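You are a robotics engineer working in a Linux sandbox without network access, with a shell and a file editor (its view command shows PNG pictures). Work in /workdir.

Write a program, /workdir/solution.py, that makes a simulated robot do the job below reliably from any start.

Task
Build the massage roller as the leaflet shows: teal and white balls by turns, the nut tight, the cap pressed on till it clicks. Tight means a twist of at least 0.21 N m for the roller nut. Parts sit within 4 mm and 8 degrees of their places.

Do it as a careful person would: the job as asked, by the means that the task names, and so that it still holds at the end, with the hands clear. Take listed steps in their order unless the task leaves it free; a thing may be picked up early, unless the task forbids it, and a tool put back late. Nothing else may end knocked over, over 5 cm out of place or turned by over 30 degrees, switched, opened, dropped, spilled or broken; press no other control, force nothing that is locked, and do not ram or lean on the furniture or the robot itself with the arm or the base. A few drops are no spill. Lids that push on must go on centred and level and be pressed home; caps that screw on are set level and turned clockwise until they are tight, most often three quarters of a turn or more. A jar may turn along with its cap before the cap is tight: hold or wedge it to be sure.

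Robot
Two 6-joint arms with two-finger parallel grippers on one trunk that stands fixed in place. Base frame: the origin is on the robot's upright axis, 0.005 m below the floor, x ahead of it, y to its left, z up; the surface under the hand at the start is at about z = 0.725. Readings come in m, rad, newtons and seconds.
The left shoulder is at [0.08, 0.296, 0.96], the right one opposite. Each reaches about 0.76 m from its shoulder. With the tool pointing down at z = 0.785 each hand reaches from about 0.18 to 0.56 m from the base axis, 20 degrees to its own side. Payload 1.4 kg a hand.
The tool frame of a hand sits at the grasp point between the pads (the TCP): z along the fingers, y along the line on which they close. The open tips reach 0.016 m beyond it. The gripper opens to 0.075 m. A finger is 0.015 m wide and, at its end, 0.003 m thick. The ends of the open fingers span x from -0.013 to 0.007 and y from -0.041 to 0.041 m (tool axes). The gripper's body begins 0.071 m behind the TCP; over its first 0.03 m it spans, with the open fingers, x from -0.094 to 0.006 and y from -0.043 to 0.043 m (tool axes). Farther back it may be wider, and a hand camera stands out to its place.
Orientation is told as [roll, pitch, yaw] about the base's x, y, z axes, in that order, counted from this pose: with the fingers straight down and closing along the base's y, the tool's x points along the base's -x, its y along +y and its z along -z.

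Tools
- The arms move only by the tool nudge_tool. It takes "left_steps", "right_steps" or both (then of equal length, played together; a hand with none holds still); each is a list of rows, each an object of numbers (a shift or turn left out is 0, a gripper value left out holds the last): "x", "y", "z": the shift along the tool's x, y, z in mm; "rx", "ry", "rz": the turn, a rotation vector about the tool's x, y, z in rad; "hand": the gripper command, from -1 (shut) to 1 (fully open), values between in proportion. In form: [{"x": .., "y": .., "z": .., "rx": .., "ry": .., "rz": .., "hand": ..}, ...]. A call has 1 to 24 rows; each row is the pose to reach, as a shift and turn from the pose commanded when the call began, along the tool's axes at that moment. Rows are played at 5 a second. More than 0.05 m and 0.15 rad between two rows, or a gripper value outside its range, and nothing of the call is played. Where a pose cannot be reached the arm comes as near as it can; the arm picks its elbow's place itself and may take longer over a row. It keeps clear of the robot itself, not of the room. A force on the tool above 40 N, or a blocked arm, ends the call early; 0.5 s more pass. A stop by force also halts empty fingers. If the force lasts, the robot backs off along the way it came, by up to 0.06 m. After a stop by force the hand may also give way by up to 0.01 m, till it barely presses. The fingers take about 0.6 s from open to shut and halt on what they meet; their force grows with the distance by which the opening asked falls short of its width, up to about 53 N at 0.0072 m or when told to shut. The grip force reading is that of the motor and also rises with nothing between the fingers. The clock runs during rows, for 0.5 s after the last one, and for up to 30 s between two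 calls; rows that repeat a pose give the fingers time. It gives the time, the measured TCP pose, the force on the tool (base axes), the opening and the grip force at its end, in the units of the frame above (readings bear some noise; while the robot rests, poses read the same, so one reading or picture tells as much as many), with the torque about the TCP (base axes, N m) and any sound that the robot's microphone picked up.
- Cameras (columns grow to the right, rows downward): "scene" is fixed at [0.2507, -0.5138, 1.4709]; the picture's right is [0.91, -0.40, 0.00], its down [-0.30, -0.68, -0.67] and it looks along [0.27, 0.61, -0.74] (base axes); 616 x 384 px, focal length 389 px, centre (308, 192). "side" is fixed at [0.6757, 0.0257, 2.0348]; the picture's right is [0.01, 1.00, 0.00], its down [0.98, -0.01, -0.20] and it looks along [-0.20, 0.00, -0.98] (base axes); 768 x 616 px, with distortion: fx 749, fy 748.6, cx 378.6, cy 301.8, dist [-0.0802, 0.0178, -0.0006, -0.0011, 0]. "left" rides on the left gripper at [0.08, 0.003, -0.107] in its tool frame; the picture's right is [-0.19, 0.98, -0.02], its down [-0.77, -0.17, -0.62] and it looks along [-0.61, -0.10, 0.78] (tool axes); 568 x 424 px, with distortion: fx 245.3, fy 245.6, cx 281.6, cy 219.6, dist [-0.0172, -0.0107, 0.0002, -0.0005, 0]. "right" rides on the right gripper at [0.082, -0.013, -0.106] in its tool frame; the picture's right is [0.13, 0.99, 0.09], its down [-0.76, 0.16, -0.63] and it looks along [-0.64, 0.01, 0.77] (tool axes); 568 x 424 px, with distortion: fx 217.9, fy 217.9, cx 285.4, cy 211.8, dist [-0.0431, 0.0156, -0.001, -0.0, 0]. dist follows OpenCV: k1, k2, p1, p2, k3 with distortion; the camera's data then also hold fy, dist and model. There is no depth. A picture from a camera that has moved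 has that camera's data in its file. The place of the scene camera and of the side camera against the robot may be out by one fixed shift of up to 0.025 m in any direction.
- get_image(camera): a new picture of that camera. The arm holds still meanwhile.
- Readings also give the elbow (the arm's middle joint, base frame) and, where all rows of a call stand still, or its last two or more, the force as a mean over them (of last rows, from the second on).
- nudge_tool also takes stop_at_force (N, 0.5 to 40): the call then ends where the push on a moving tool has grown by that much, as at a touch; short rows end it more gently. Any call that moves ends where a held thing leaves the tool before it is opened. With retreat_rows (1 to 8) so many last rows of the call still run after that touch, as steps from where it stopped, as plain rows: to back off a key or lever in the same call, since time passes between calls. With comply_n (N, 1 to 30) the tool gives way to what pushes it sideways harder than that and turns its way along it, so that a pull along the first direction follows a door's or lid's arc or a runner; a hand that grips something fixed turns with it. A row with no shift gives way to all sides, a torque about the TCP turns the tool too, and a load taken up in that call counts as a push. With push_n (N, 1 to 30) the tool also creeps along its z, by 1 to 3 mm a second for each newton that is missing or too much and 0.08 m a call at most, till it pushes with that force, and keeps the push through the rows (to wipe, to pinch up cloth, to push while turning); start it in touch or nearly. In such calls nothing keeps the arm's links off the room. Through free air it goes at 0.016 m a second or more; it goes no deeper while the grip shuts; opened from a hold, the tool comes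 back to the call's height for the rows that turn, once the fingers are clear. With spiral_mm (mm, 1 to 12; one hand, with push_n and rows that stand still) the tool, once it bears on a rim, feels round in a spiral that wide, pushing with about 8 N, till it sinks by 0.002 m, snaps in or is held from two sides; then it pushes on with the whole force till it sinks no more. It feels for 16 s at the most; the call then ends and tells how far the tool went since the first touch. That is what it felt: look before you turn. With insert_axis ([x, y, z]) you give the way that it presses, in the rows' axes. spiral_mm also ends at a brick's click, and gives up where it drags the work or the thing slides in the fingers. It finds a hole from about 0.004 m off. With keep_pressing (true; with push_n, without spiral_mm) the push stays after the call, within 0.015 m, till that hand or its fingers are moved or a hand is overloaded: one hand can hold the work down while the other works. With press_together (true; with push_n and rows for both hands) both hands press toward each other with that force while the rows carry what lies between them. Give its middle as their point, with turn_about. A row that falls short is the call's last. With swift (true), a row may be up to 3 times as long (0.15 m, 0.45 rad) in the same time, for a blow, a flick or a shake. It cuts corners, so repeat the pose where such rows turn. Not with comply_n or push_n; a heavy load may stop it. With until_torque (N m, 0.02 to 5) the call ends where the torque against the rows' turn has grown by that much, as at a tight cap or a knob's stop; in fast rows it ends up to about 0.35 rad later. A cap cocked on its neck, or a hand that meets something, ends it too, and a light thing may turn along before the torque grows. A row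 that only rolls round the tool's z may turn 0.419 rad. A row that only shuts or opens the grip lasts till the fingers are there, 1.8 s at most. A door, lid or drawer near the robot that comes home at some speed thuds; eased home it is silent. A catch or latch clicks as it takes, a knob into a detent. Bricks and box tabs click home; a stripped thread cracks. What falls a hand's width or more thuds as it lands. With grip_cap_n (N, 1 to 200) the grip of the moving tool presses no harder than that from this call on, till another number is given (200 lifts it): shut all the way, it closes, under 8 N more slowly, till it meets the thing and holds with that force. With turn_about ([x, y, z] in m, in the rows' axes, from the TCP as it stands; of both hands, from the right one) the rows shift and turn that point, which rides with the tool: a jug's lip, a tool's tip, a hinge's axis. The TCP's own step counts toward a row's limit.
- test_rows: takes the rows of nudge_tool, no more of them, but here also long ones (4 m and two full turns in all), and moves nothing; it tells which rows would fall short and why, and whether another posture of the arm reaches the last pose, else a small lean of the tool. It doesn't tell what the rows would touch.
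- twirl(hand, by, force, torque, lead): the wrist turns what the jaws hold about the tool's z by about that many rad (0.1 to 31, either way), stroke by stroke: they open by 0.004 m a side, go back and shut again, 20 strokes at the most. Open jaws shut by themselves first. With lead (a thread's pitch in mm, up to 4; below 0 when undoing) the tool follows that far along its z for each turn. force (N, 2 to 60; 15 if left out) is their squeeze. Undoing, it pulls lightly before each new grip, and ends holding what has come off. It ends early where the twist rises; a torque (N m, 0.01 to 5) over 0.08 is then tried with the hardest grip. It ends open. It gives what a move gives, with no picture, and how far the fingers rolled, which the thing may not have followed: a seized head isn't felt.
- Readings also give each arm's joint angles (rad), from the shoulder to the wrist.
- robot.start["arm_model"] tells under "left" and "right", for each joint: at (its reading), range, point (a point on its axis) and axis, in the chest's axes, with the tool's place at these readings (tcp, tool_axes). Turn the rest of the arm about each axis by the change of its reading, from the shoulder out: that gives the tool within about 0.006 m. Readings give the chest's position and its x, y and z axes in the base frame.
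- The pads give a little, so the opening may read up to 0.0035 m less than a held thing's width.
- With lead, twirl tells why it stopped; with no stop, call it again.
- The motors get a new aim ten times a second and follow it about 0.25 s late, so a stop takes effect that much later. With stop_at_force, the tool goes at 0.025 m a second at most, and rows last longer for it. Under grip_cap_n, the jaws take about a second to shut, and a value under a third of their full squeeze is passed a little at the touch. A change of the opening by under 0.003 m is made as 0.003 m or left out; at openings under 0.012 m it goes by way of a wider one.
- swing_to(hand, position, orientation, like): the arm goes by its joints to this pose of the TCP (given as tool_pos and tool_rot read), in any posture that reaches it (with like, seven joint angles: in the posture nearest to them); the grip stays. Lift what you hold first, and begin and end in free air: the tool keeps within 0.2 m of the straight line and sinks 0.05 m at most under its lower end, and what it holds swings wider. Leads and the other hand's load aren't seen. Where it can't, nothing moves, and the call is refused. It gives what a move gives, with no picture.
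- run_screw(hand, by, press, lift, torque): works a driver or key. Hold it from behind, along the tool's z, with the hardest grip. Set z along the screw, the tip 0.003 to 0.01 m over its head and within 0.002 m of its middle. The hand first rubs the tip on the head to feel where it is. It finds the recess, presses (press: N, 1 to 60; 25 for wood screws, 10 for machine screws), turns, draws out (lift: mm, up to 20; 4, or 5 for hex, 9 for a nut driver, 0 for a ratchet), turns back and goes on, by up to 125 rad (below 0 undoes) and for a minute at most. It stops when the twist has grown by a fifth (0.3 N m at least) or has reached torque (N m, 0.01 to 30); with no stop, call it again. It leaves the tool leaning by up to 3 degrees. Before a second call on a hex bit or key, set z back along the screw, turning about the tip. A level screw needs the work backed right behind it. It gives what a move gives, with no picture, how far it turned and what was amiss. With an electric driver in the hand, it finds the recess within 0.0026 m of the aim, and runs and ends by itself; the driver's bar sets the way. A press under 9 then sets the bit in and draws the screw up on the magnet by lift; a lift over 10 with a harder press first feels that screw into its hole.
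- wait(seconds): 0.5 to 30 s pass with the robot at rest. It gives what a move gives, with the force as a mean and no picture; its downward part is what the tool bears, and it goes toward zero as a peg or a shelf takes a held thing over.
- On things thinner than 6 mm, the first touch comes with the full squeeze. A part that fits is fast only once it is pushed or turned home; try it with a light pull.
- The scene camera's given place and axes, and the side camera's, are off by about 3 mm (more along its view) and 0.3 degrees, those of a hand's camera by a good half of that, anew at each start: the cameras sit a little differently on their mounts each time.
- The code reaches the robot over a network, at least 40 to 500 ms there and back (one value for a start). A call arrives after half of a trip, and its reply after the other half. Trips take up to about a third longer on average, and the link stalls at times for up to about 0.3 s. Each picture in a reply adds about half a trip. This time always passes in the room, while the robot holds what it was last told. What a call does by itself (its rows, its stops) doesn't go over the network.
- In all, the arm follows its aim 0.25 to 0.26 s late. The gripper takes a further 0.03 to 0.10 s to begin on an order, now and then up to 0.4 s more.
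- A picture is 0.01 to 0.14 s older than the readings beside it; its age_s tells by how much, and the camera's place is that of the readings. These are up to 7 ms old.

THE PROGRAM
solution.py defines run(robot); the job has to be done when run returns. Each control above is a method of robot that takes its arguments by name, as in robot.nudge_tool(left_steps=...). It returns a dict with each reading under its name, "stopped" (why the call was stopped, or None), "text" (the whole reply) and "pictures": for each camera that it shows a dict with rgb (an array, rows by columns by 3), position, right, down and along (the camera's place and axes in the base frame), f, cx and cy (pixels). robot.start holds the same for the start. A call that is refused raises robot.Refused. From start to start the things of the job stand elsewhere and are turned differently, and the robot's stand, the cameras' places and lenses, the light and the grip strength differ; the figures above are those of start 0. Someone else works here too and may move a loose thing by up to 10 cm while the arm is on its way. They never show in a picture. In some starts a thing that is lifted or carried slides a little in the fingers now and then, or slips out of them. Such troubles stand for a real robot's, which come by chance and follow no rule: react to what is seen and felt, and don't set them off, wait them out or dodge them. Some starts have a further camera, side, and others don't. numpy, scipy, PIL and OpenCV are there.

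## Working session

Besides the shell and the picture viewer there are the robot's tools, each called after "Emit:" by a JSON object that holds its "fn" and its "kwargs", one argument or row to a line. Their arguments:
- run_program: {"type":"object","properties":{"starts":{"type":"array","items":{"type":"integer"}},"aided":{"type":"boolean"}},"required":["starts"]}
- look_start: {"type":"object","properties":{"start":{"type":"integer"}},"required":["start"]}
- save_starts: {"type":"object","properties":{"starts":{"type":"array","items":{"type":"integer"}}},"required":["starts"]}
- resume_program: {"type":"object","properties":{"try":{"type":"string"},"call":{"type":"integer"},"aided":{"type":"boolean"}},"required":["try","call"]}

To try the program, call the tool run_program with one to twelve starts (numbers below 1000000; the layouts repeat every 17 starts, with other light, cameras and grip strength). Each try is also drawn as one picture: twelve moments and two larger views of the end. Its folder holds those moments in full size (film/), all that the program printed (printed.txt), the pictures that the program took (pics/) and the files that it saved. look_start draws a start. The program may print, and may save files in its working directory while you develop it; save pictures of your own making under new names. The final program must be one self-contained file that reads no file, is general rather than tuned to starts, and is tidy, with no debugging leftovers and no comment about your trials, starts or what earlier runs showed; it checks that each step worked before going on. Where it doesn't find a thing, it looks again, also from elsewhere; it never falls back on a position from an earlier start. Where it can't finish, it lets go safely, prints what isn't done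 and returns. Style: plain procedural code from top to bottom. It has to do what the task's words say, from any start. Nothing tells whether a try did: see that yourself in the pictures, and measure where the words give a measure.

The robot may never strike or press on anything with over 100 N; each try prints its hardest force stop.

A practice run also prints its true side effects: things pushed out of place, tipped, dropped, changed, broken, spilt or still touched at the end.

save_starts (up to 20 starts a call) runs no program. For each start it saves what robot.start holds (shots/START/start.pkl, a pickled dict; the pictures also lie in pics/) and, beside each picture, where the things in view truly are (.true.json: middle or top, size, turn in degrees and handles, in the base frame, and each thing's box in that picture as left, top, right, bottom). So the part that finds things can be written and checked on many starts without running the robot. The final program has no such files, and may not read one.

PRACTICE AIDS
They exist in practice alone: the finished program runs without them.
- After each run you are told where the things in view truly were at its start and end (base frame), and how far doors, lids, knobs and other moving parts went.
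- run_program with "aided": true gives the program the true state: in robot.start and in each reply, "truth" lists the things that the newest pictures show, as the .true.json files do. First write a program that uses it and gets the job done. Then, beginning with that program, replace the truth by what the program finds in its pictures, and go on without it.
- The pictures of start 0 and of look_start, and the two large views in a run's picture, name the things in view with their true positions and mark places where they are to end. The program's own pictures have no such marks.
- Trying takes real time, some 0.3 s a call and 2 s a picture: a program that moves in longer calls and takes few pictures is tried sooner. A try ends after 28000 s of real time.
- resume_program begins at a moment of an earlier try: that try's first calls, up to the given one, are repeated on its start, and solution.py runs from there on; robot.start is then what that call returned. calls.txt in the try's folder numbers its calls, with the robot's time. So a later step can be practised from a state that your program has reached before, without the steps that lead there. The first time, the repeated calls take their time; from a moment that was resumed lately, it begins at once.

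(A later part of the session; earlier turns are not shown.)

View /workdir/v/a.png

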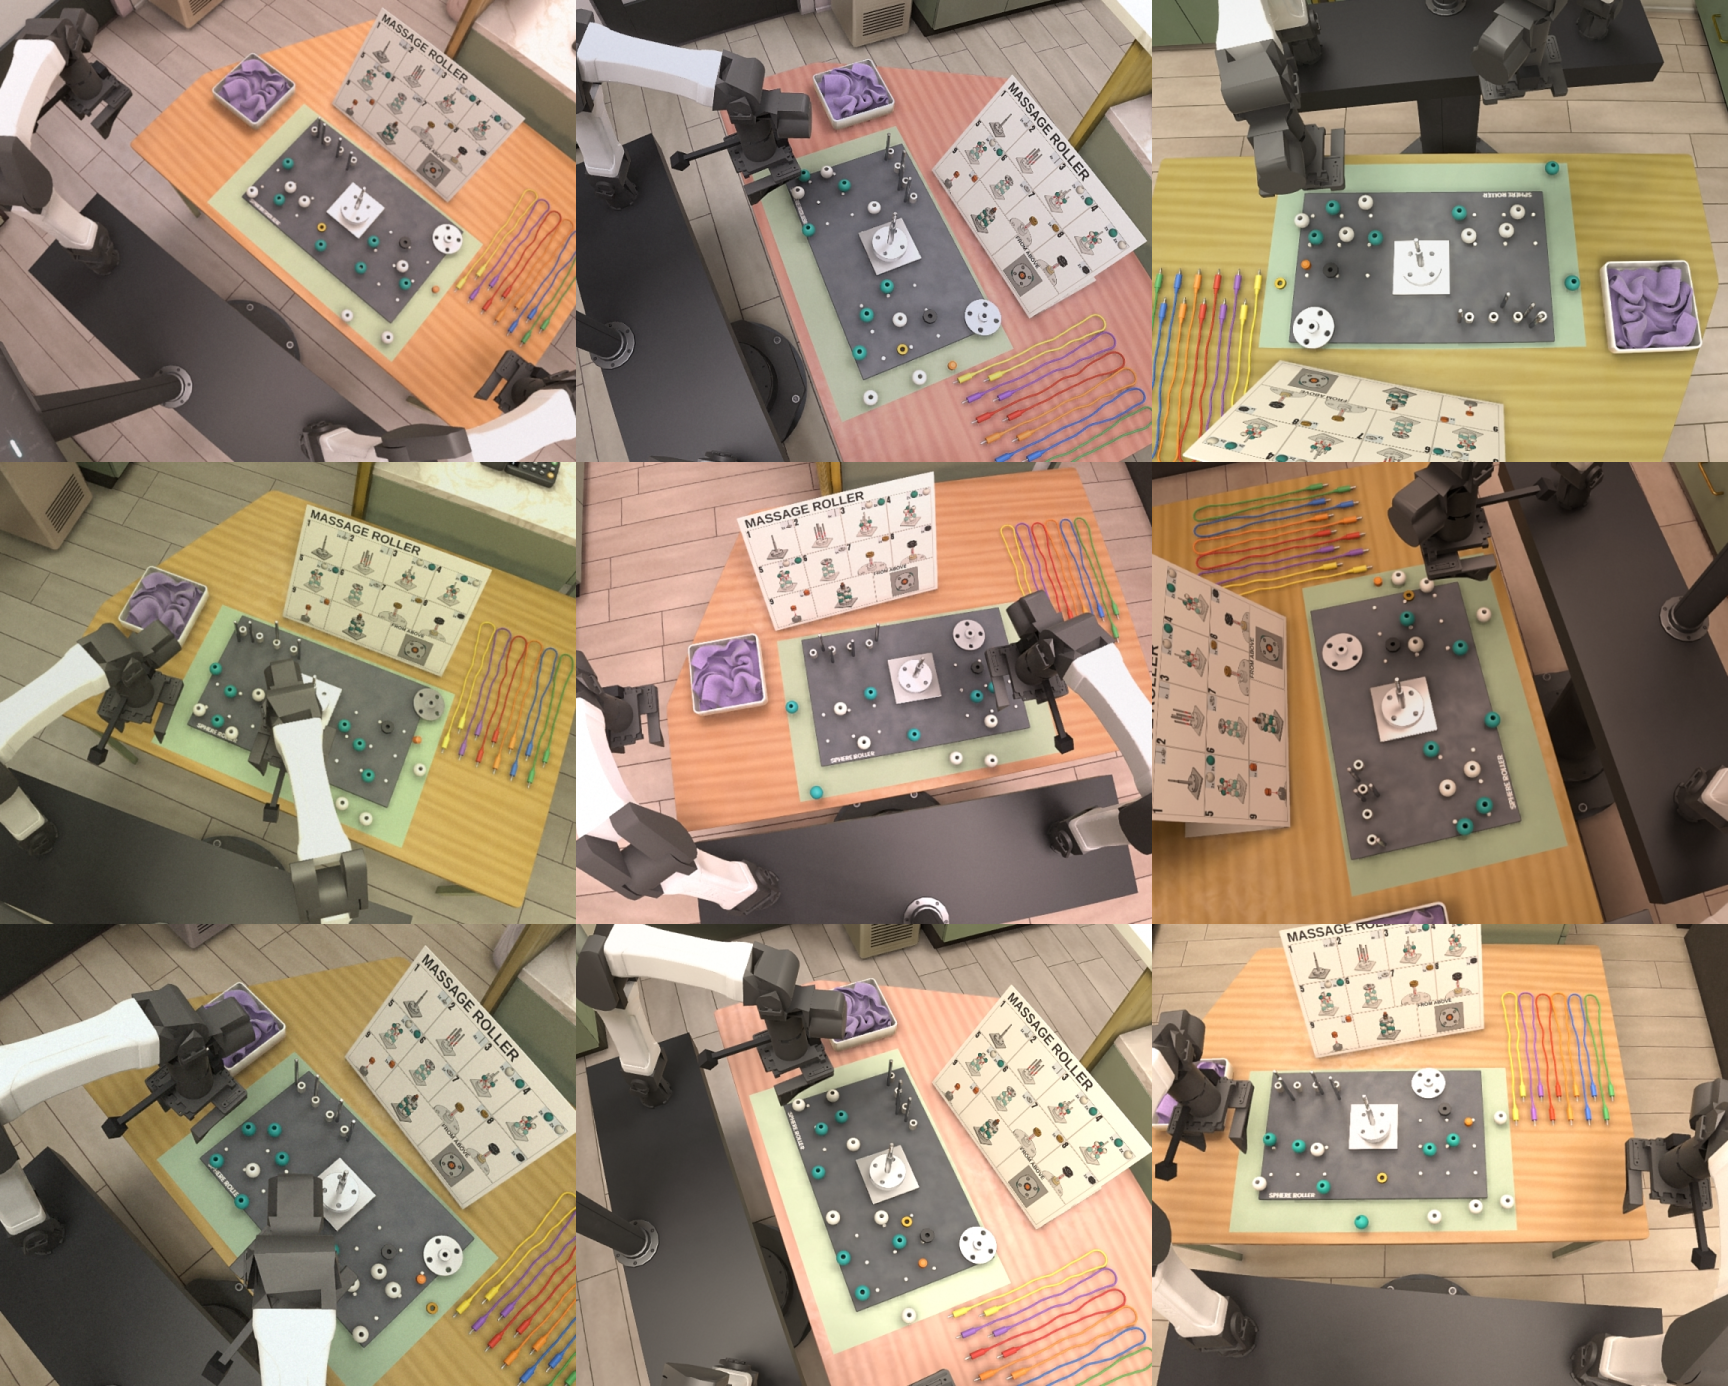

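View /workdir/v/b.png

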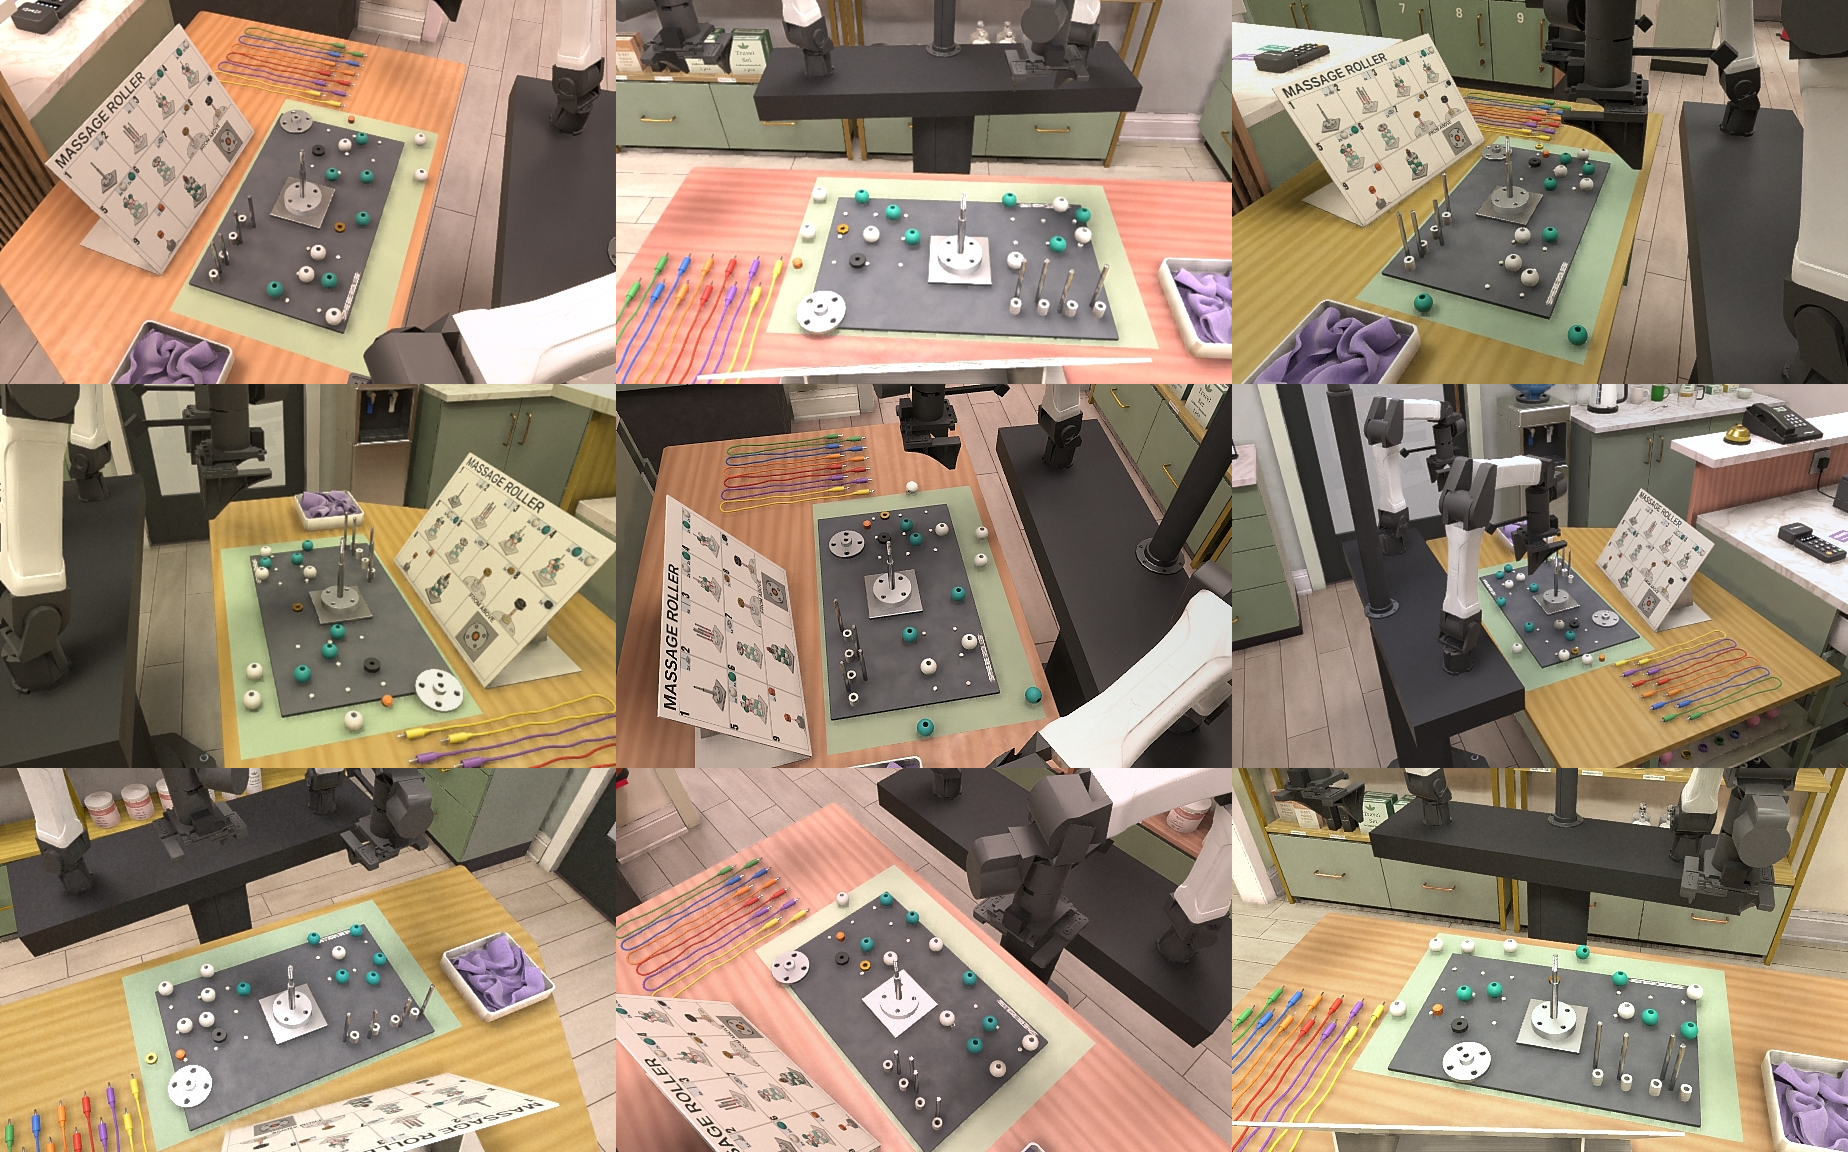

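```bash
cd /workdir; cat > solution.py <<'E'
import numpy as np, pickle, time, os, sys
def run(robot):
    print(dir(robot))
    print(os.getcwd(), os.listdir('.'), os.cpu_count(), sys.version)
    print(robot.start.keys())
    print(robot.start.get('truth'))
    r=robot.nudge_tool(left_steps=[{'x':-20},{'x':-40}])
    print(r['text']); print(r.keys(), r['pictures'].keys())
    r=robot.get_image(camera='left')
    print(r['text']); print(r.keys(), r['pictures'].keys())
    r=robot.test_rows(left_steps=[{'x':-200},{'x':-400}])
    print(r['text']); print(r.keys())
    r=robot.wait(seconds=0.5)
    print(r['text']); print(r.keys())
E
```

```text
(no output)
```

Emit:
{"fn": "run_program", "kwargs": {
  "starts": [0],
  "aided": true
}}

```text
start 0: the program ran to its end; ended at 3 s after 4 calls; force stops 0; side effects: none; picture: runs/002_start0/film.png
truly, at the start (base frame, m): steel rod middle [0.627, 0.233, 0.786], turned -47.0 degrees; steel rod middle [0.616, 0.204, 0.786], turned 6.0 degrees; steel rod middle [0.618, 0.182, 0.786], turned -72.0 degrees; steel rod middle [0.625, 0.141, 0.786], turned 33.0 degrees; massage ball middle [0.53, 0.256, 0.746], turned -128.0 degrees; massage ball middle [0.395, -0.245, 0.738], turned -163.0 degrees; massage ball middle [0.465, 0.189, 0.746], turned 178.0 degrees; massage ball middle [0.466, 0.128, 0.746], turned 57.0 degrees; massage ball middle [0.439, -0.034, 0.746], turned -116.0 degrees; massage ball middle [0.427, -0.136, 0.746], turned -137.0 degrees; massage ball middle [0.317, -0.237, 0.738], turned -96.0 degrees; massage ball middle [0.346, -0.159, 0.746], turned 92.0 degrees; massage ball middle [0.413, 0.2, 0.746], turned 36.0 degrees; massage ball middle [0.42, 0.291, 0.746],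 turned -131.0 degrees; massage ball middle [0.37, 0.175, 0.746], turned -58.0 degrees; massage ball middle [0.294, -0.071, 0.738], turned 49.0 degrees
truly, at the end (base frame, m): steel rod middle [0.627, 0.233, 0.786], turned -47.0 degrees; steel rod middle [0.616, 0.204, 0.786], turned 6.0 degrees; steel rod middle [0.618, 0.182, 0.786], turned -72.0 degrees; steel rod middle [0.625, 0.141, 0.786], turned 33.0 degrees; massage ball middle [0.53, 0.256, 0.746], turned -128.0 degrees; massage ball middle [0.395, -0.245, 0.738], turned -163.0 degrees; massage ball middle [0.465, 0.189, 0.746], turned 178.0 degrees; massage ball middle [0.466, 0.128, 0.746], turned 57.0 degrees; massage ball middle [0.439, -0.034, 0.746], turned -116.0 degrees; massage ball middle [0.427, -0.136, 0.746], turned -137.0 degrees; massage ball middle [0.317, -0.237, 0.738], turned -96.0 degrees; massage ball middle [0.346, -0.159, 0.746], turned 92.0 degrees; massage ball middle [0.413, 0.2, 0.746], turned 36.0 degrees; massage ball middle [0.42, 0.291, 0.746], turned -131.0 degrees; massage ball middle [0.37, 0.175, 0.746], turned -58.0 degrees; massage ball middle [0.294, -0.071, 0.738], turned 49.0 degrees
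3, 1.403, 1.574, 0.178]
left_elbow: [0.1441, 0.2849, 1.216]
right_tool_pos: [0.2679, -0.0518, 0.9586]
right_tool_rot: [-0.014, -0.007, 0.012]
right_force: [-0.9, 0.3, -0.6]
right_moment: [-0.01, -0.02, -0.01]
right_finger_gap: 0.075
right_gripper_force: 0.1
right_joint angles: [0.785, 0.319, 0.0, 1.536, 1.29, 1.585, 0.773]
right_elbow: [0.1331, -0.2271, 1.211]
left joints allow a turn about the tool's z of: [2.269, -1.92]
chest position: [0.0, -0.0002, 0.96]
chest axes: [[1.0, 0.0, 0.0], [0.0, 1.0, 0.0], [0.0, 0.0, 1.0]]
dict_keys(['stopped', 'text', 'time_s', 'left_tool_pos', 'left_tool_rot', 'left_force', 'left_moment', 'left_finger_gap', 'left_gripper_force', 'left_joint angles', 'left_elbow', 'right_tool_pos', 'right_tool_rot', 'right_force', 'right_moment', 'right_finger_gap', 'right_gripper_force', 'right_joint angles', 'right_elbow', "left joints allow a turn about the tool's z of", 'chest position', 'chest axes', 'truth', 'pictures']) dict_keys([])
taken
dict_keys(['stopped', 'text', 'taken', 'truth', 'pictures']) dict_keys(['left'])
left hand would fall short: row 1, 2 (row 1: joint 4 at its end (1 is at the shoulder); short by 0.137 m and 0.0 rad; no clear posture reaches the last pose from here)
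dict_keys(['stopped', 'text', 'left hand would fall short', 'truth', 'pictures'])
time_s: 3.0
left_tool_pos: [0.3494, 0.2409, 0.9971]
left_tool_rot: [0.002, -0.005, -0.002]
left_force: [-7.1, 0.3, -3.5]
left_mean force: [-7.5, 0.09, -4.45]
left_moment: [0.01, -0.08, 0.04]
left_finger_gap: 0.075
left_gripper_force: 0.0
left_joint angles: [0.178, 0.253, 0.0, 1.47, 1.414, 1.574, 0.176]
left_elbow: [0.145, 0.285, 1.216]
right_tool_pos: [0.2679, -0.0518, 0.9586]
right_tool_rot: [-0.014, -0.007, 0.012]
right_force: [1.4, 0.6, 0.1]
right_mean force: [0.0, 0.3, -0.14]
right_moment: [0.0, -0.03, 0.01]
right_finger_gap: 0.075
right_gripper_force: 0.0
right_joint angles: [0.785, 0.319, 0.0, 1.536, 1.29, 1.585, 0.773]
right_elbow: [0.1331, -0.2271, 1.211]
chest position: [0.0, -0.0002, 0.96]
chest axes: [[1.0, 0.0, 0.0], [0.0, 1.0, 0.0], [0.0, 0.0, 1.0]]
dict_keys(['stopped', 'text', 'time_s', 'left_tool_pos', 'left_tool_rot', 'left_force', 'left_mean force', 'left_moment', 'left_finger_gap', 'left_gripper_force', 'left_joint angles', 'left_elbow', 'right_tool_pos', 'right_tool_rot', 'right_force', 'right_mean force', 'right_moment', 'right_finger_gap', 'right_gripper_force', 'right_joint angles', 'right_elbow', 'chest position', 'chest axes', 'truth', 'pictures'])
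```

```bash
cd /workdir; ls -R runs | head -50; head -c 1500 runs/002_start0/printed.txt; cat runs/002_start0/calls.txt; python3 - <<'E'
import json,numpy as np
for i in range(17):
    t=json.load(open(f'shots/{i}/pics/000_side.true.json'))['things']
    r=np.array([x['centre'] for x in t if 'rod' in x['name']]);b=np.array([x['centre'] for x in t if 'ball' in x['name']])
    print(i,r[:,:2].tolist(),r[0,2],len(b),b.min(0),b.max(0),max(x['tilt'] for x in t),set(tuple(x['size']) for x in t))
E
```

```text
runs:
002_start0

runs/002_start0:
calls.txt
film
film.png
pics
printed.txt
solution.py

runs/002_start0/film:
00_0s.png
01_0s.png
02_0s.png
03_0s.png
04_0s.png
05_0s.png
06_3s.png
07_3s.png
08_3s.png
09_3s.png
10_3s.png
11_3s.png

runs/002_start0/pics:
000_left.json
000_left.png
000_right.json
000_right.png
000_scene.json
000_scene.png
000_side.json
000_side.png
002_left.json
002_left.png
['Refused', '__class__', '__copy__', '__deepcopy__', '__delattr__', '__dict__', '__dir__', '__doc__', '__eq__', '__firstlineno__', '__format__', '__ge__', '__getattr__', '__getattribute__', '__getstate__', '__gt__', '__hash__', '__init__', '__init_subclass__', '__le__', '__lt__', '__module__', '__ne__', '__new__', '__reduce__', '__reduce_ex__', '__repr__', '__setattr__', '__sizeof__', '__static_attributes__', '__str__', '__subclasshook__', '__weakref__', '_answer', '_n', 'start']
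/workdir/runs/002_start0 ['.link', 'solution.py', 'printed.txt', 'pics'] 2 3.13.15 (main, Aug  5 2026, 12:25:43) [GCC 15.3.0]
dict_keys(['stopped', 'text', 'time_s', 'left_tool_pos', 'left_tool_rot', 'left_force', 'left_moment', 'left_finger_gap', 'left_gripper_force', 'left_joint angles', 'left_elbow', 'right_tool_pos', 'right_tool_rot', 'right_force', 'right_moment', 'right_finger_gap', 'right_gripper_force', 'right_joint angles', 'right_elbow', 'chest position', 'chest axes', 'truth', 'pictures', 'arm_model'])
[{'name': 'steel rod', 'centre': [0.627, 0.233, 0.786], 'size': [0.008, 0.008, 0.106], 'yaw': -47.0, 'tilt': 0, 'foot_top_z': [0.733, 0.839]}, {'name': 'steel rod', 'centre': [0.616, 0.204, 0.786], 'size': [0.008, 0.008, 0.106], 'yaw': 6.0, 'tilt': 0, 'foot_top_z': [0.733, 0.839]}, {'name': 'steel rod', 'centre': [0.618, 0.182, 0.786], 'size': [0.008, 0.008, 0.106], 'yaw': -72.0, 'tilt': 0, 'foot_top_z': [0.733, 0.839]}, {'name': 'steel rod', 'centre': [0.625, 0.141, 0.786], 'size': [0.008, 1 1.1 s nudge_tool
2 1.3 s get_image
3 1.7 s test_rows
4 3.0 s wait
0 [[0.627, 0.233], [0.616, 0.204], [0.618, 0.182], [0.625, 0.141]] 0.786 12 [ 0.294 -0.245  0.738] [0.53  0.291 0.746] 0 {(0.008, 0.008, 0.106), (0.031, 0.031, 0.027)}
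1 [[0.654, 0.15], [0.647, 0.129], [0.64, 0.074], [0.627, 0.031]] 0.772 12 [ 0.319 -0.309  0.724] [0.538 0.182 0.732] 0 {(0.008, 0.008, 0.106), (0.031, 0.031, 0.027)}
2 [[0.648, 0.196], [0.656, 0.14], [0.634, 0.107], [0.632, 0.073]] 0.781 12 [ 0.35  -0.294  0.733] [0.554 0.238 0.741] 0 {(0.008, 0.008, 0.106), (0.031, 0.031, 0.027)}
3 [[0.641, 0.085], [0.62, 0.075], [0.597, 0.037], [0.616, -0.047]] 0.775 12 [ 0.317 -0.34   0.727] [0.568 0.186 0.735] 180 {(0.008, 0.008, 0.106), (0.031, 0.031, 0.027)}
4 [[0.641, 0.116], [0.651, 0.084], [0.672, 0.026], [0.646, -0.037]] 0.772 12 [ 0.33  -0.387  0.725] [0.55  0.14  0.733] 0 {(0.008, 0.008, 0.106), (0.031, 0.031, 0.027)}
5 [[0.561, 0.125], [0.529, 0.107], [0.537, 0.055], [0.566, -0.006]] 0.782 12 [ 0.23  -0.392  0.734] [0.436 0.216 0.742] 100 {(0.008, 0.008, 0.106), (0.031, 0.031, 0.027)}
6 [[0.558, 0.229], [0.577, 0.143], [0.551, 0.141], [0.579, 0.106]] 0.773 12 [ 0.267 -0.284  0.725] [0.437 0.235 0.733] 0 {(0.008, 0.008, 0.106), (0.031, 0.031, 0.027)}
7 [[0.62, 0.226], [0.623, 0.172], [0.616, 0.103], [0.6, 0.056]] 0.785 12 [ 0.323 -0.218  0.745] [0.506 0.221 0.745] 0 {(0.008, 0.008, 0.106), (0.031, 0.031, 0.027)}
8 [[0.561, 0.203], [0.559, 0.147], [0.549, 0.125], [0.56, 0.1]] 0.782 12 [ 0.31  -0.299  0.734] [0.429 0.226 0.742] 0 {(0.008, 0.008, 0.106), (0.031, 0.031, 0.027)}
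9 [[0.585, 0.347], [0.569, 0.331], [0.59, 0.266], [0.579, 0.224]] 0.775 12 [ 0.297 -0.17   0.727] [0.559 0.366 0.735] 142 {(0.008, 0.008, 0.106), (0.031, 0.031, 0.027)}
10 [[0.547, 0.199], [0.549, 0.166], [0.563, 0.103], [0.573, 0.055]] 0.773 12 [ 0.249 -0.221  0.726] [0.405 0.233 0.734] 121 {(0.008, 0.008, 0.106), (0.031, 0.031, 0.027)}
11 [[0.579, 0.201], [0.598, 0.115], [0.584, 0.093], [0.589, 0.032]] 0.787 12 [ 0.34  -0.327  0.74 ] [0.546 0.273 0.748] 0 {(0.008, 0.008, 0.106), (0.031, 0.031, 0.027)}
12 [[0.628, 0.267], [0.618, 0.24], [0.614, 0.174], [0.617, 0.137]] 0.78 12 [ 0.304 -0.229  0.732] [0.515 0.326 0.74 ] 38 {(0.008, 0.008, 0.106), (0.031, 0.031, 0.027)}
13 [[0.587, 0.184], [0.569, 0.117], [0.582, 0.077], [0.558, 0.029]] 0.772 12 [ 0.254 -0.286  0.724] [0.462 0.244 0.732] 0 {(0.008, 0.008, 0.106), (0.031, 0.031, 0.027)}
14 [[0.599, 0.246], [0.595, 0.211], [0.569, 0.16], [0.593, 0.097]] 0.775 12 [ 0.287 -0.249  0.728] [0.498 0.333 0.736] 0 {(0.008, 0.008, 0.106), (0.031, 0.031, 0.027)}
15 [[0.603, 0.251], [0.604, 0.23], [0.581, 0.155], [0.597, 0.104]] 0.777 12 [ 0.322 -0.207  0.729] [0.494 0.261 0.737] 0 {(0.008, 0.008, 0.106), (0.031, 0.031, 0.027)}
16 [[0.562, 0.361], [0.541, 0.334], [0.575, 0.269], [0.576, 0.227]] 0.775 12 [ 0.262 -0.148  0.727] [0.438 0.354 0.735] 80 {(0.008, 0.008, 0.106), (0.031, 0.031, 0.027)}
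```

View /workdir/runs/002_start0/film.png

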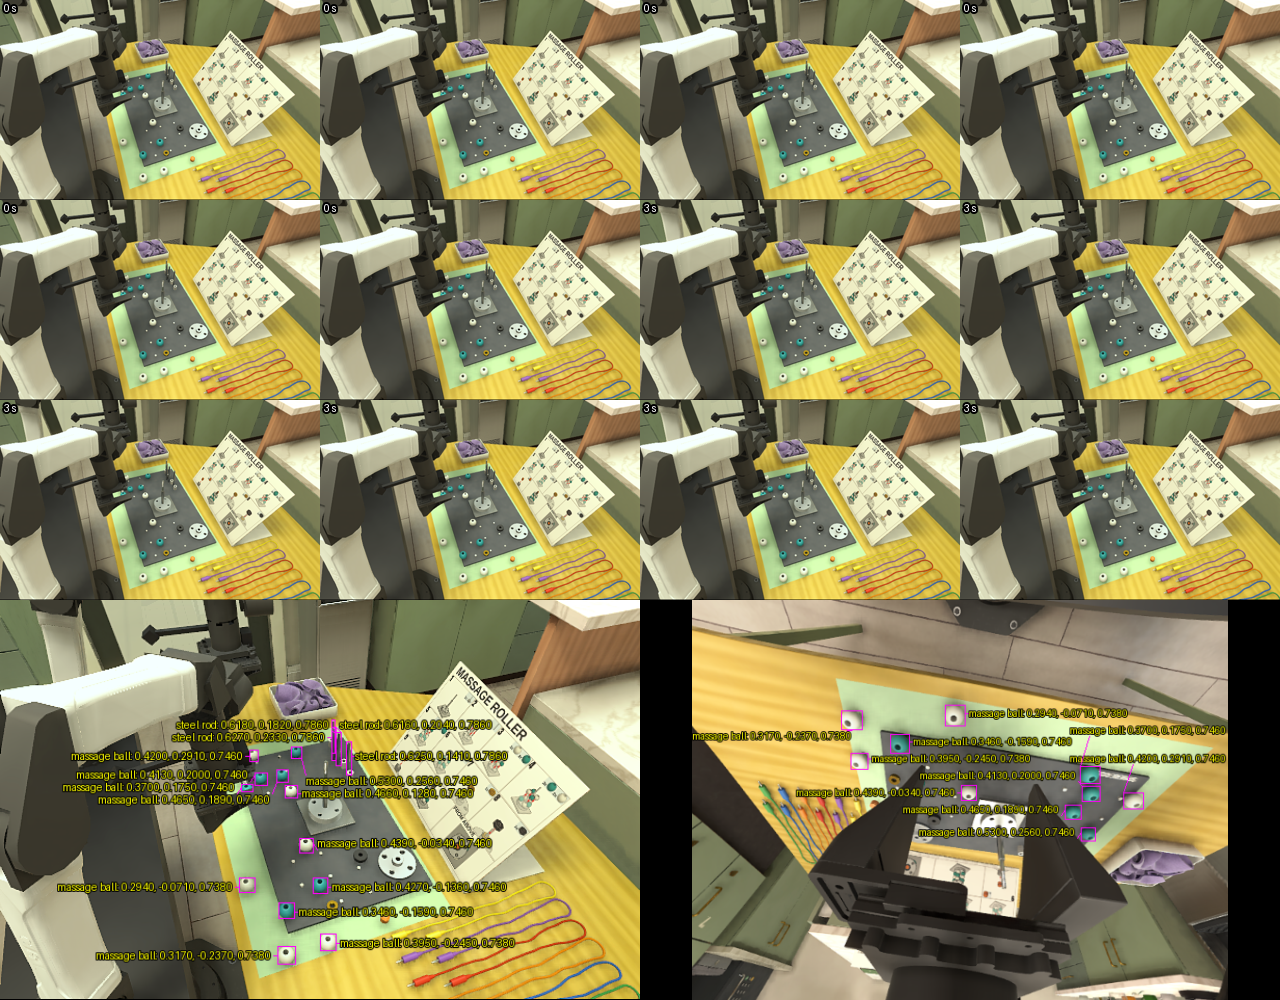

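```bash
cd /workdir; grep -n "left_" runs/002_start0/printed.txt | grep -v dict_keys | head -20; mkdir -p dev; cat > dev/kin.py <<'E'
import numpy as np
from scipy.spatial.transform import Rotation as Rot
import cv2
J=[0,1,3,4,5,6]
def rv(v): return cv2.Rodrigues(np.asarray(v,float))[0]
def logr(R): return Rot.from_matrix(R).as_rotvec()
def T(R=None,p=(0,0,0)):
    M=np.eye(4)
    if R is not None: M[:3,:3]=R
    M[:3,3]=p; return M
def inv(M): return T(M[:3,:3].T,-M[:3,:3].T@M[:3,3])
DOWN=np.diag([-1.,1,-1])
def read_pose(r,h): return T(Rot.from_euler('xyz',r[h+'_tool_rot']).as_matrix()@DOWN,r[h+'_tool_pos'])
def ortho(R):
    u,_,v=np.linalg.svd(R); return u@v
def model(s,h):
    m=s['arm_model'][h]; c=np.array(s['chest position'])
    ax=np.array(m['axis'])[J]; ax/=np.linalg.norm(ax,axis=1)[:,None]
    return dict(at=np.array(m['at'])[J],rng=np.array(m['range'])[J],pt=np.array(m['point'])[J]+c,ax=ax,T=T(ortho(np.array(m['tool_axes']).T),np.array(m['tcp'])+c))
def fk(m,q,jac=False):
    M=np.eye(4);A=[];P=[]
    for a,p,d in zip(m['ax'],m['pt'],q-m['at']):
        A.append(M[:3,:3]@a);P.append(M[:3,:3]@p+M[:3,3])
        R=rv(a*d);M=M@T(R,p-R@p)
    M=M@m['T']
    if not jac: return M
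    A=np.array(A);P=np.array(P)
    return M,np.vstack([np.cross(A,M[:3,3]-P).T,A.T]),P
def err(A,B): return np.r_[B[:3,3]-A[:3,3],logr(B[:3,:3]@A[:3,:3].T)]
def ik(m,G,q,n=40):
    q=q.copy()
    for i in range(n):
        M,Jc,_=fk(m,q,True);e=err(M,G)
        if np.abs(e).max()<1e-6: break
        d=np.linalg.solve(Jc.T@Jc+1e-5*np.eye(6),Jc.T@e)
        q=np.clip(q+d*min(1,.4/np.abs(d).max()),m['rng'][:,0],m['rng'][:,1])
    return q,np.abs(e).max()
def ori(yaw,pitch,roll=0): return rv([0,0,yaw])@rv([0,-pitch,0])@DOWN@rv([0,0,roll])
def campose(p): return T(ortho(np.array([p['right'],p['down'],p['along']]).T),p['position'])
E
cat > solution.py <<'E'
import sys,pickle,time
sys.path.insert(0,'/workdir/dev')
from kin import *
def run(robot):
    s=robot.start; log=[]
    h='left'; m=model(s,h); C=[m['T'].copy()]
    def go(G,tag,hold=0,n=None,**kw):
        D=inv(C[0])@G; v=logr(D[:3,:3])
        n=n or int(max(1,np.ceil(np.linalg.norm(D[:3,3])/.03),np.ceil(np.linalg.norm(v)/.12)))
        rows=[dict(zip(['x','y','z','rx','ry','rz'],map(float,np.r_[D[:3,3]*1000,v]*(k+1)/n))) for k in range(n)]
        t=time.time()
        r=robot.nudge_tool(left_steps=rows+[rows[-1]]*hold,**kw); C[0]=G.copy()
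        log.append((tag,G.copy(),r,time.time()-t)); return r
    def wait(x):
        t=time.time();r=robot.wait(seconds=x);log.append(('wait',C[0].copy(),r,time.time()-t))
    A=T(ori(-.4,.5),[.45,.15,.97])
    go(A,'A');wait(1);wait(5)
    for ax in range(3):
        G=A.copy()
        for d in [1]*8+[-1]*16+[1]*8:
            G[ax,3]+=d*.001; go(G,'ax%d'%ax)
    rng=np.random.default_rng(0)
    for k in range(20):
        G=T(ori(-.4+rng.normal()*.2,.5+rng.normal()*.1),A[:3,3]+rng.normal(size=3)*.02)
        go(G,'rand'); go(A,'A')
    t=time.time()
    r=robot.swing_to(hand=h,position=A[:3,3].tolist(),orientation=Rot.from_matrix(A[:3,:3]@DOWN).as_euler('xyz').tolist());log.append(('swing',A,r,time.time()-t))
    for k in range(3): go(A,'zero')
    t=time.time();robot.get_image(camera='left');print(time.time()-t)
    pickle.dump((s,log),open('log.pkl','wb'))
E
```

```text
6:left_tool_pos: [0.3511, 0.2401, 0.9968]
7:left_tool_rot: [0.0, -0.016, 0.0]
8:left_force: [-5.8, -0.7, -3.8]
9:left_moment: [-0.01, -0.03, 0.06]
10:left_finger_gap: 0.075
11:left_gripper_force: 0.0
12:left_joint angles: [0.178, 0.251, 0.0, 1.473, 1.403, 1.574, 0.178]
13:left_elbow: [0.1441, 0.2849, 1.216]
31:left_tool_pos: [0.3494, 0.2409, 0.9971]
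32:left_tool_rot: [0.002, -0.005, -0.002]
33:left_force: [-7.1, 0.3, -3.5]
34:left_mean force: [-7.5, 0.09, -4.45]
35:left_moment: [0.01, -0.08, 0.04]
36:left_finger_gap: 0.075
37:left_gripper_force: 0.0
38:left_joint angles: [0.178, 0.253, 0.0, 1.47, 1.414, 1.574, 0.176]
39:left_elbow: [0.145, 0.285, 1.216]
```

Emit:
{"fn": "run_program", "kwargs": {
  "starts": [0]
}}

```text
start 0: the program ran to its end; ended at 151 s after 144 calls; force stops 0; side effects: none; picture: runs/003_start0/film.png
truly, at the start (base frame, m): steel rod middle [0.627, 0.233, 0.786], turned -47.0 degrees; steel rod middle [0.616, 0.204, 0.786], turned 6.0 degrees; steel rod middle [0.618, 0.182, 0.786], turned -72.0 degrees; steel rod middle [0.625, 0.141, 0.786], turned 33.0 degrees; massage ball middle [0.53, 0.256, 0.746], turned -128.0 degrees; massage ball middle [0.395, -0.245, 0.738], turned -163.0 degrees; massage ball middle [0.465, 0.189, 0.746], turned 178.0 degrees; massage ball middle [0.466, 0.128, 0.746], turned 57.0 degrees; massage ball middle [0.439, -0.034, 0.746], turned -116.0 degrees; massage ball middle [0.427, -0.136, 0.746], turned -137.0 degrees; massage ball middle [0.317, -0.237, 0.738], turned -96.0 degrees; massage ball middle [0.346, -0.159, 0.746], turned 92.0 degrees; massage ball middle [0.413, 0.2, 0.746], turned 36.0 degrees; massage ball middle [0.42, 0.291, 0.746], turned -131.0 degrees; massage ball middle [0.37, 0.175, 0.746], turned -58.0 degrees; massage ball middle [0.294, -0.071, 0.738], turned 49.0 degrees
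truly, at the end (base frame, m): steel rod middle [0.627, 0.233, 0.786], turned -47.0 degrees; steel rod middle [0.616, 0.204, 0.786], turned 6.0 degrees; steel rod middle [0.618, 0.182, 0.786], turned -72.0 degrees; steel rod middle [0.625, 0.141, 0.786], turned 33.0 degrees; massage ball middle [0.53, 0.256, 0.746], turned -128.0 degrees; massage ball middle [0.395, -0.245, 0.738], turned -163.0 degrees; massage ball middle [0.465, 0.189, 0.746], turned 178.0 degrees; massage ball middle [0.466, 0.128, 0.746], turned 57.0 degrees; massage ball middle [0.439, -0.034, 0.746], turned -116.0 degrees; massage ball middle [0.427, -0.136, 0.746], turned -137.0 degrees; massage ball middle [0.317, -0.237, 0.738], turned -96.0 degrees; massage ball middle [0.346, -0.159, 0.746], turned 92.0 degrees; massage ball middle [0.413, 0.2, 0.746], turned 36.0 degrees; massage ball middle [0.42, 0.291, 0.746], turned -131.0 degrees; massage ball middle [0.37, 0.175, 0.746], turned -58.0 degrees; massage ball middle [0.294, -0.071, 0.738], turned 49.0 degrees
0.8976902961730957
```

```bash
cd /workdir; cat > dev/an1.py <<'E'
import sys,pickle
from kin import *
np.set_printoptions(precision=1,suppress=True,linewidth=200,floatmode='fixed')
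s,log=pickle.load(open(sys.argv[1]+'/log.pkl','rb'))
h='left';m=model(s,h);q=m['at'];tp=0
f=lambda v:' '.join('%5.1f'%x for x in v)
for i,(tag,G,r,dt) in enumerate(log):
    M=read_pose(r,h);qc,_=ik(m,G,q);qm,_=ik(m,M,q);qr=np.array(r[h+'_joint angles'])[J]
    if i==0:q0=qc;G0=G
    if eval(sys.argv[2]):print(tag,'%.1f %.2f'%(r['time_s']-tp,dt),'e',f(err(G,M)*1e3),'| qc',f((qc-q0)*1e3),'| dq',f((qm-qc)*1e3),'| F',f(r[h+'_force']))
    tp=r['time_s']
E
python3 dev/an1.py runs/003_start0 'i<30 or (i>98 and i<111) or i>137'
```

```text
A 2.0 1.25 e  -9.1   7.4  -0.8  14.2  25.5  27.9 | qc   0.0   0.0   0.0   0.0   0.0   0.0 | dq  -5.1 -17.4  16.8  29.3  14.4  18.1 | F  -6.0   2.1  -2.3
wait 1.7 0.95 e  -6.4   5.9   0.3   7.4  13.2  16.9 | qc   0.0   0.0   0.0   0.0   0.0   0.0 | dq  -5.9 -18.1  17.4  15.6   7.2   8.7 | F  -6.2   3.1  -3.2
wait 5.7 3.11 e  -6.4   5.8   0.3   7.4  13.2  16.9 | qc   0.0   0.0   0.0   0.0   0.0   0.0 | dq  -5.7 -18.0  17.2  15.6   7.3   8.9 | F  -6.0   2.8  -2.5
ax0 0.9 0.71 e  -7.3   5.9  -1.5   8.5  16.0  14.9 | qc  -0.9   3.6  -4.6   1.0  -0.5  -0.8 | dq  -5.2 -18.4  24.0  12.2   6.7   7.4 | F  -7.6   3.6  -3.3
ax0 0.9 0.56 e  -6.9   5.0  -1.1   8.5  16.0  14.9 | qc  -1.9   7.3  -9.3   2.1  -0.9  -1.6 | dq  -3.4 -15.8  19.2  14.4   7.5   9.1 | F  -7.6   2.4  -2.7
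ax0 1.0 0.56 e  -7.4   4.9  -1.1   9.0  14.7  15.4 | qc  -2.8  10.9 -14.0   3.1  -1.3  -2.5 | dq  -2.2 -18.4  22.9  12.3   9.1  10.1 | F  -7.8   2.8  -2.9
ax0 0.9 0.55 e  -6.6   4.9  -0.9   8.2  12.8  14.4 | qc  -3.7  14.5 -18.7   4.2  -1.8  -3.3 | dq  -3.1 -17.3  21.4  10.7   8.1   8.5 | F  -6.9   2.5  -3.1
ax0 0.9 0.55 e  -6.4   4.5  -0.6   7.4  11.0  14.4 | qc  -4.7  18.2 -23.4   5.3  -2.2  -4.1 | dq  -2.3 -17.9  21.6   9.1   8.5   9.2 | F  -7.6   2.2  -2.9
ax0 0.9 0.55 e  -5.3   4.0  -0.1   7.5   8.8  13.9 | qc  -5.6  21.8 -28.1   6.4  -2.7  -4.9 | dq  -1.8 -15.2  16.7   9.2   9.2   8.8 | F  -6.6   2.3  -1.9
ax0 1.0 0.70 e  -5.3   3.7  -0.3   7.5   8.8  12.9 | qc  -6.5  25.5 -32.9   7.5  -3.1  -5.7 | dq  -1.2 -14.7  17.0   8.4   9.0   8.5 | F  -8.0   3.1  -2.7
ax0 0.9 0.55 e  -6.0   3.6  -0.1   6.7   7.0  12.9 | qc  -7.4  29.2 -37.6   8.6  -3.5  -6.5 | dq  -0.3 -19.0  22.3   5.4   9.4   9.2 | F  -7.7   3.0  -4.2
ax0 0.9 0.55 e  -5.2   3.3  -0.1   6.7   7.0  12.9 | qc  -6.5  25.5 -32.9   7.5  -3.1  -5.7 | dq  -0.3 -15.6  18.0   6.4   9.4   9.3 | F  -8.1   2.3  -2.7
ax0 0.9 0.56 e  -4.3   2.8   0.0   6.7   7.0  12.9 | qc  -5.6  21.8 -28.1   6.4  -2.7  -4.9 | dq   0.1 -11.7  12.4   8.0   9.6   9.6 | F  -4.5   1.7  -1.6
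ax0 1.0 0.60 e  -3.3   2.7   0.0   6.7   7.0  12.9 | qc  -4.7  18.2 -23.4   5.3  -2.2  -4.1 | dq  -0.5  -7.9   7.5   9.1   9.3   9.0 | F  -3.2   1.0  -1.0
ax0 0.9 0.57 e  -2.4   2.7   0.1   6.7   7.0  12.9 | qc  -3.7  14.5 -18.7   4.2  -1.8  -3.3 | dq  -1.4  -4.6   2.9  10.5   8.9   8.3 | F  -1.1   0.7  -0.9
ax0 0.9 0.72 e  -1.4   2.8   0.2   6.7   7.0  12.9 | qc  -2.8  10.9 -14.0   3.1  -1.3  -2.5 | dq  -2.6  -1.1  -2.0  11.9   8.3   7.3 | F   0.4  -0.1   1.4
ax0 1.1 0.64 e  -0.5   2.6   0.2   6.7   6.9  10.9 | qc  -1.9   7.3  -9.3   2.1  -0.9  -1.6 | dq  -3.1   2.4  -6.5  12.9   7.1   5.0 | F   1.3   0.0   1.8
ax0 1.0 0.60 e   0.5   2.5   0.3   6.7   6.9  10.9 | qc  -0.9   3.6  -4.6   1.0  -0.5  -0.8 | dq  -3.8   6.2 -11.7  14.4   6.7   4.4 | F   2.1  -0.6   1.7
ax0 0.9 0.59 e   1.8   2.4   0.4   6.3   6.0  10.9 | qc   0.0   0.0   0.0   0.0   0.0   0.0 | dq  -4.8  10.1 -16.9  14.6   6.2   3.6 | F   4.7  -0.7   2.9
ax0 1.0 0.60 e   2.3   2.6  -0.3   6.7   6.9  10.9 | qc   0.9  -3.6   4.6  -1.0   0.5   0.8 | dq  -5.7  12.6 -17.6  13.8   5.8   2.7 | F   5.6  -1.0   2.5
ax0 0.9 0.57 e   1.6   3.3  -2.6   9.0  14.7  10.4 | qc   1.9  -7.2   9.2  -2.0   0.9   1.7 | dq  -7.2  16.7 -16.0  16.2   4.4   1.3 | F   6.7  -1.3   1.9
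ax0 1.0 0.74 e   2.7   3.3  -2.7   9.0  14.7  10.4 | qc   2.9 -10.8  13.8  -3.0   1.4   2.5 | dq  -8.2  20.7 -20.7  16.9   3.9   0.4 | F   6.4  -2.0   2.2
ax0 0.9 0.58 e   2.6   3.7  -4.3  10.9  19.3  12.4 | qc   3.8 -14.5  18.3  -3.9   1.8   3.3 | dq  -8.9  24.6 -20.6  18.0   4.6   1.5 | F   7.5  -2.2   2.3
ax0 1.0 0.57 e   2.8   4.1  -5.9  10.5  20.6  11.9 | qc   4.8 -18.1  22.9  -4.9   2.3   4.2 | dq -10.5  26.0 -16.4  13.3   2.9   0.1 | F   7.7  -1.7   2.9
ax0 0.9 0.57 e   2.3   3.3  -5.9  10.9  21.5   7.9 | qc   5.7 -21.6  27.4  -5.8   2.8   5.0 | dq  -8.5  26.2 -16.7  14.5   2.0  -1.7 | F   7.8  -2.8   2.5
ax0 1.0 0.60 e   2.0   3.7  -5.1  10.9  19.3   8.4 | qc   6.7 -25.2  31.9  -6.7   3.2   5.9 | dq  -8.8  22.5 -14.6  14.0   2.7  -1.9 | F   8.3  -1.4   2.9
ax0 0.9 0.58 e   2.5   3.6  -5.6  10.9  21.5   7.9 | qc   7.7 -28.8  36.4  -7.6   3.7   6.8 | dq  -9.5  26.4 -18.0  15.6   1.5  -2.5 | F   7.6  -1.0   1.5
ax0 1.0 0.76 e   0.8   3.5  -6.4  10.5  20.5   6.9 | qc   6.7 -25.2  31.9  -6.7   3.2   5.9 | dq  -7.7  19.7  -6.2   9.4   1.8  -1.8 | F   6.7  -1.9   2.3
ax0 0.9 0.57 e  -0.1   3.5  -6.5  11.3  22.4   5.9 | qc   5.7 -21.6  27.4  -5.8   2.8   5.0 | dq  -6.9  18.3  -4.6  11.3   1.8  -2.1 | F   4.1  -1.6   1.4
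ax0 0.9 0.59 e  -1.1   3.5  -6.6  11.3  22.4   5.9 | qc   4.8 -18.1  22.9  -4.9   2.3   4.2 | dq  -5.9  14.7   0.3   9.9   2.3  -1.2 | F   1.8  -0.9   0.4
rand 0.9 0.78 e  -5.5  -1.5   0.2  -0.2   2.0 -11.6 | qc -14.0  57.9 -36.9  -7.9   5.6   9.6 | dq   7.0 -16.5  20.5  -2.1  -2.9  -3.7 | F  -7.1   1.8  -3.8
A 1.0 0.62 e   6.2  -0.8  -6.5   1.5   5.9  10.5 | qc   0.0   0.0   0.0   0.0   0.0   0.0 | dq  -3.0  30.3 -15.1  -9.3   3.0   7.0 | F   8.1  -3.6   2.2
rand 1.1 0.74 e  -8.0   3.8  -7.3  18.2  56.6 -22.4 | qc  26.9  -7.2 158.0 -280.5  54.4  82.7 | dq  -6.6  16.9 -15.9  57.7 -20.1 -21.4 | F   5.9  -2.3   1.8
A 1.3 0.84 e   1.8  -1.9 -10.2   4.9  -4.2  14.4 | qc   0.0   0.0   0.0   0.0   0.0   0.0 | dq   7.2   9.9  28.5 -40.8  15.7  16.0 | F  -1.8  -1.2  -4.7
rand 1.2 0.79 e  -1.3   5.8  -5.2  20.4  40.3  31.7 | qc  46.0 -147.0 277.1 -131.7 -38.0 -68.9 | dq  -9.2  26.9 -22.8  40.0  12.9  18.6 | F   4.8  -2.0   1.1
A 1.2 1.01 e   0.0  -4.0   4.5 -11.7 -26.6 -27.0 | qc   0.0   0.0   0.0   0.0   0.0   0.0 | dq   6.2 -20.4  17.1 -25.2 -11.4 -17.4 | F  -8.4   2.4  -4.0
rand 1.3 0.84 e   2.3  -1.3   4.0  -8.3 -35.1  31.8 | qc -25.8  20.1 -124.7 167.3 -71.9 -156.9 | dq   6.0 -24.1  24.7 -39.0  20.2  32.3 | F  -8.0   1.6  -3.4
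A 1.1 0.74 e  -5.3   2.7   1.8   5.6  23.7 -31.3 | qc   0.0   0.0   0.0   0.0   0.0   0.0 | dq  -6.4  -1.2 -12.8  39.1 -20.4 -31.9 | F   2.5   0.1   1.7
rand 1.3 0.80 e  -0.5   0.8  -1.3   8.4  18.9  11.7 | qc -12.7 -175.3 185.9 -146.2 -27.0 -28.2 | dq   1.2  13.9 -18.9  25.1   8.7   9.6 | F   6.4  -2.6   2.7
A 1.1 0.73 e   1.5  -0.2   0.9 -15.8 -25.9 -12.5 | qc   0.0   0.0   0.0   0.0   0.0   0.0 | dq  -4.9 -20.3  31.6 -40.8 -13.5 -12.3 | F  -6.0   3.3  -3.6
rand 1.0 0.73 e   2.8  -2.1   3.4 -18.8 -33.7 -24.0 | qc  42.9  13.6 -54.9 115.5  27.9  55.0 | dq  -1.6 -22.0  24.4 -40.8 -14.6 -21.3 | F  -7.4   3.6  -3.8
A 0.9 0.59 e  -5.6  -0.5   4.2   8.1  15.0  16.9 | qc   0.0   0.0   0.0   0.0   0.0   0.0 | dq   9.4  -5.2 -15.0  36.9  14.3  22.2 | F   4.0  -1.7   3.5
A 1.2 0.92 e   2.7   0.7  -3.2  -2.2 -17.4  53.4 | qc   0.0   0.0   0.0   0.0   0.0   0.0 | dq   3.6  -5.4  24.9 -36.6  31.4  47.8 | F  -4.7   1.4  -1.9
swing 0.9 0.70 e  -2.0   1.5  -3.9   4.4   1.4  14.9 | qc   0.0   0.0   0.0   0.0   0.0   0.0 | dq   1.4  -5.9  22.2 -13.5  11.0  12.6 | F  -6.0   2.9  -3.8
zero 1.0 0.84 e  -2.2   1.5  -4.0   4.4   1.4  14.9 | qc   0.0   0.0   0.0   0.0   0.0   0.0 | dq   1.6  -6.6  23.4 -14.1  11.0  12.8 | F  -6.6   1.9  -4.7
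zero 0.9 0.69 e  -2.2   1.5  -4.0   4.4   1.4  14.9 | qc   0.0   0.0   0.0   0.0   0.0   0.0 | dq   1.6  -6.6  23.4 -14.1  11.0  12.8 | F  -6.5   1.0  -3.6
zero 1.0 0.69 e  -2.2   1.5  -4.0   4.4   1.4  14.9 | qc   0.0   0.0   0.0   0.0   0.0   0.0 | dq   1.6  -6.6  23.4 -14.1  11.0  12.8 | F  -6.5   0.9  -3.7
```

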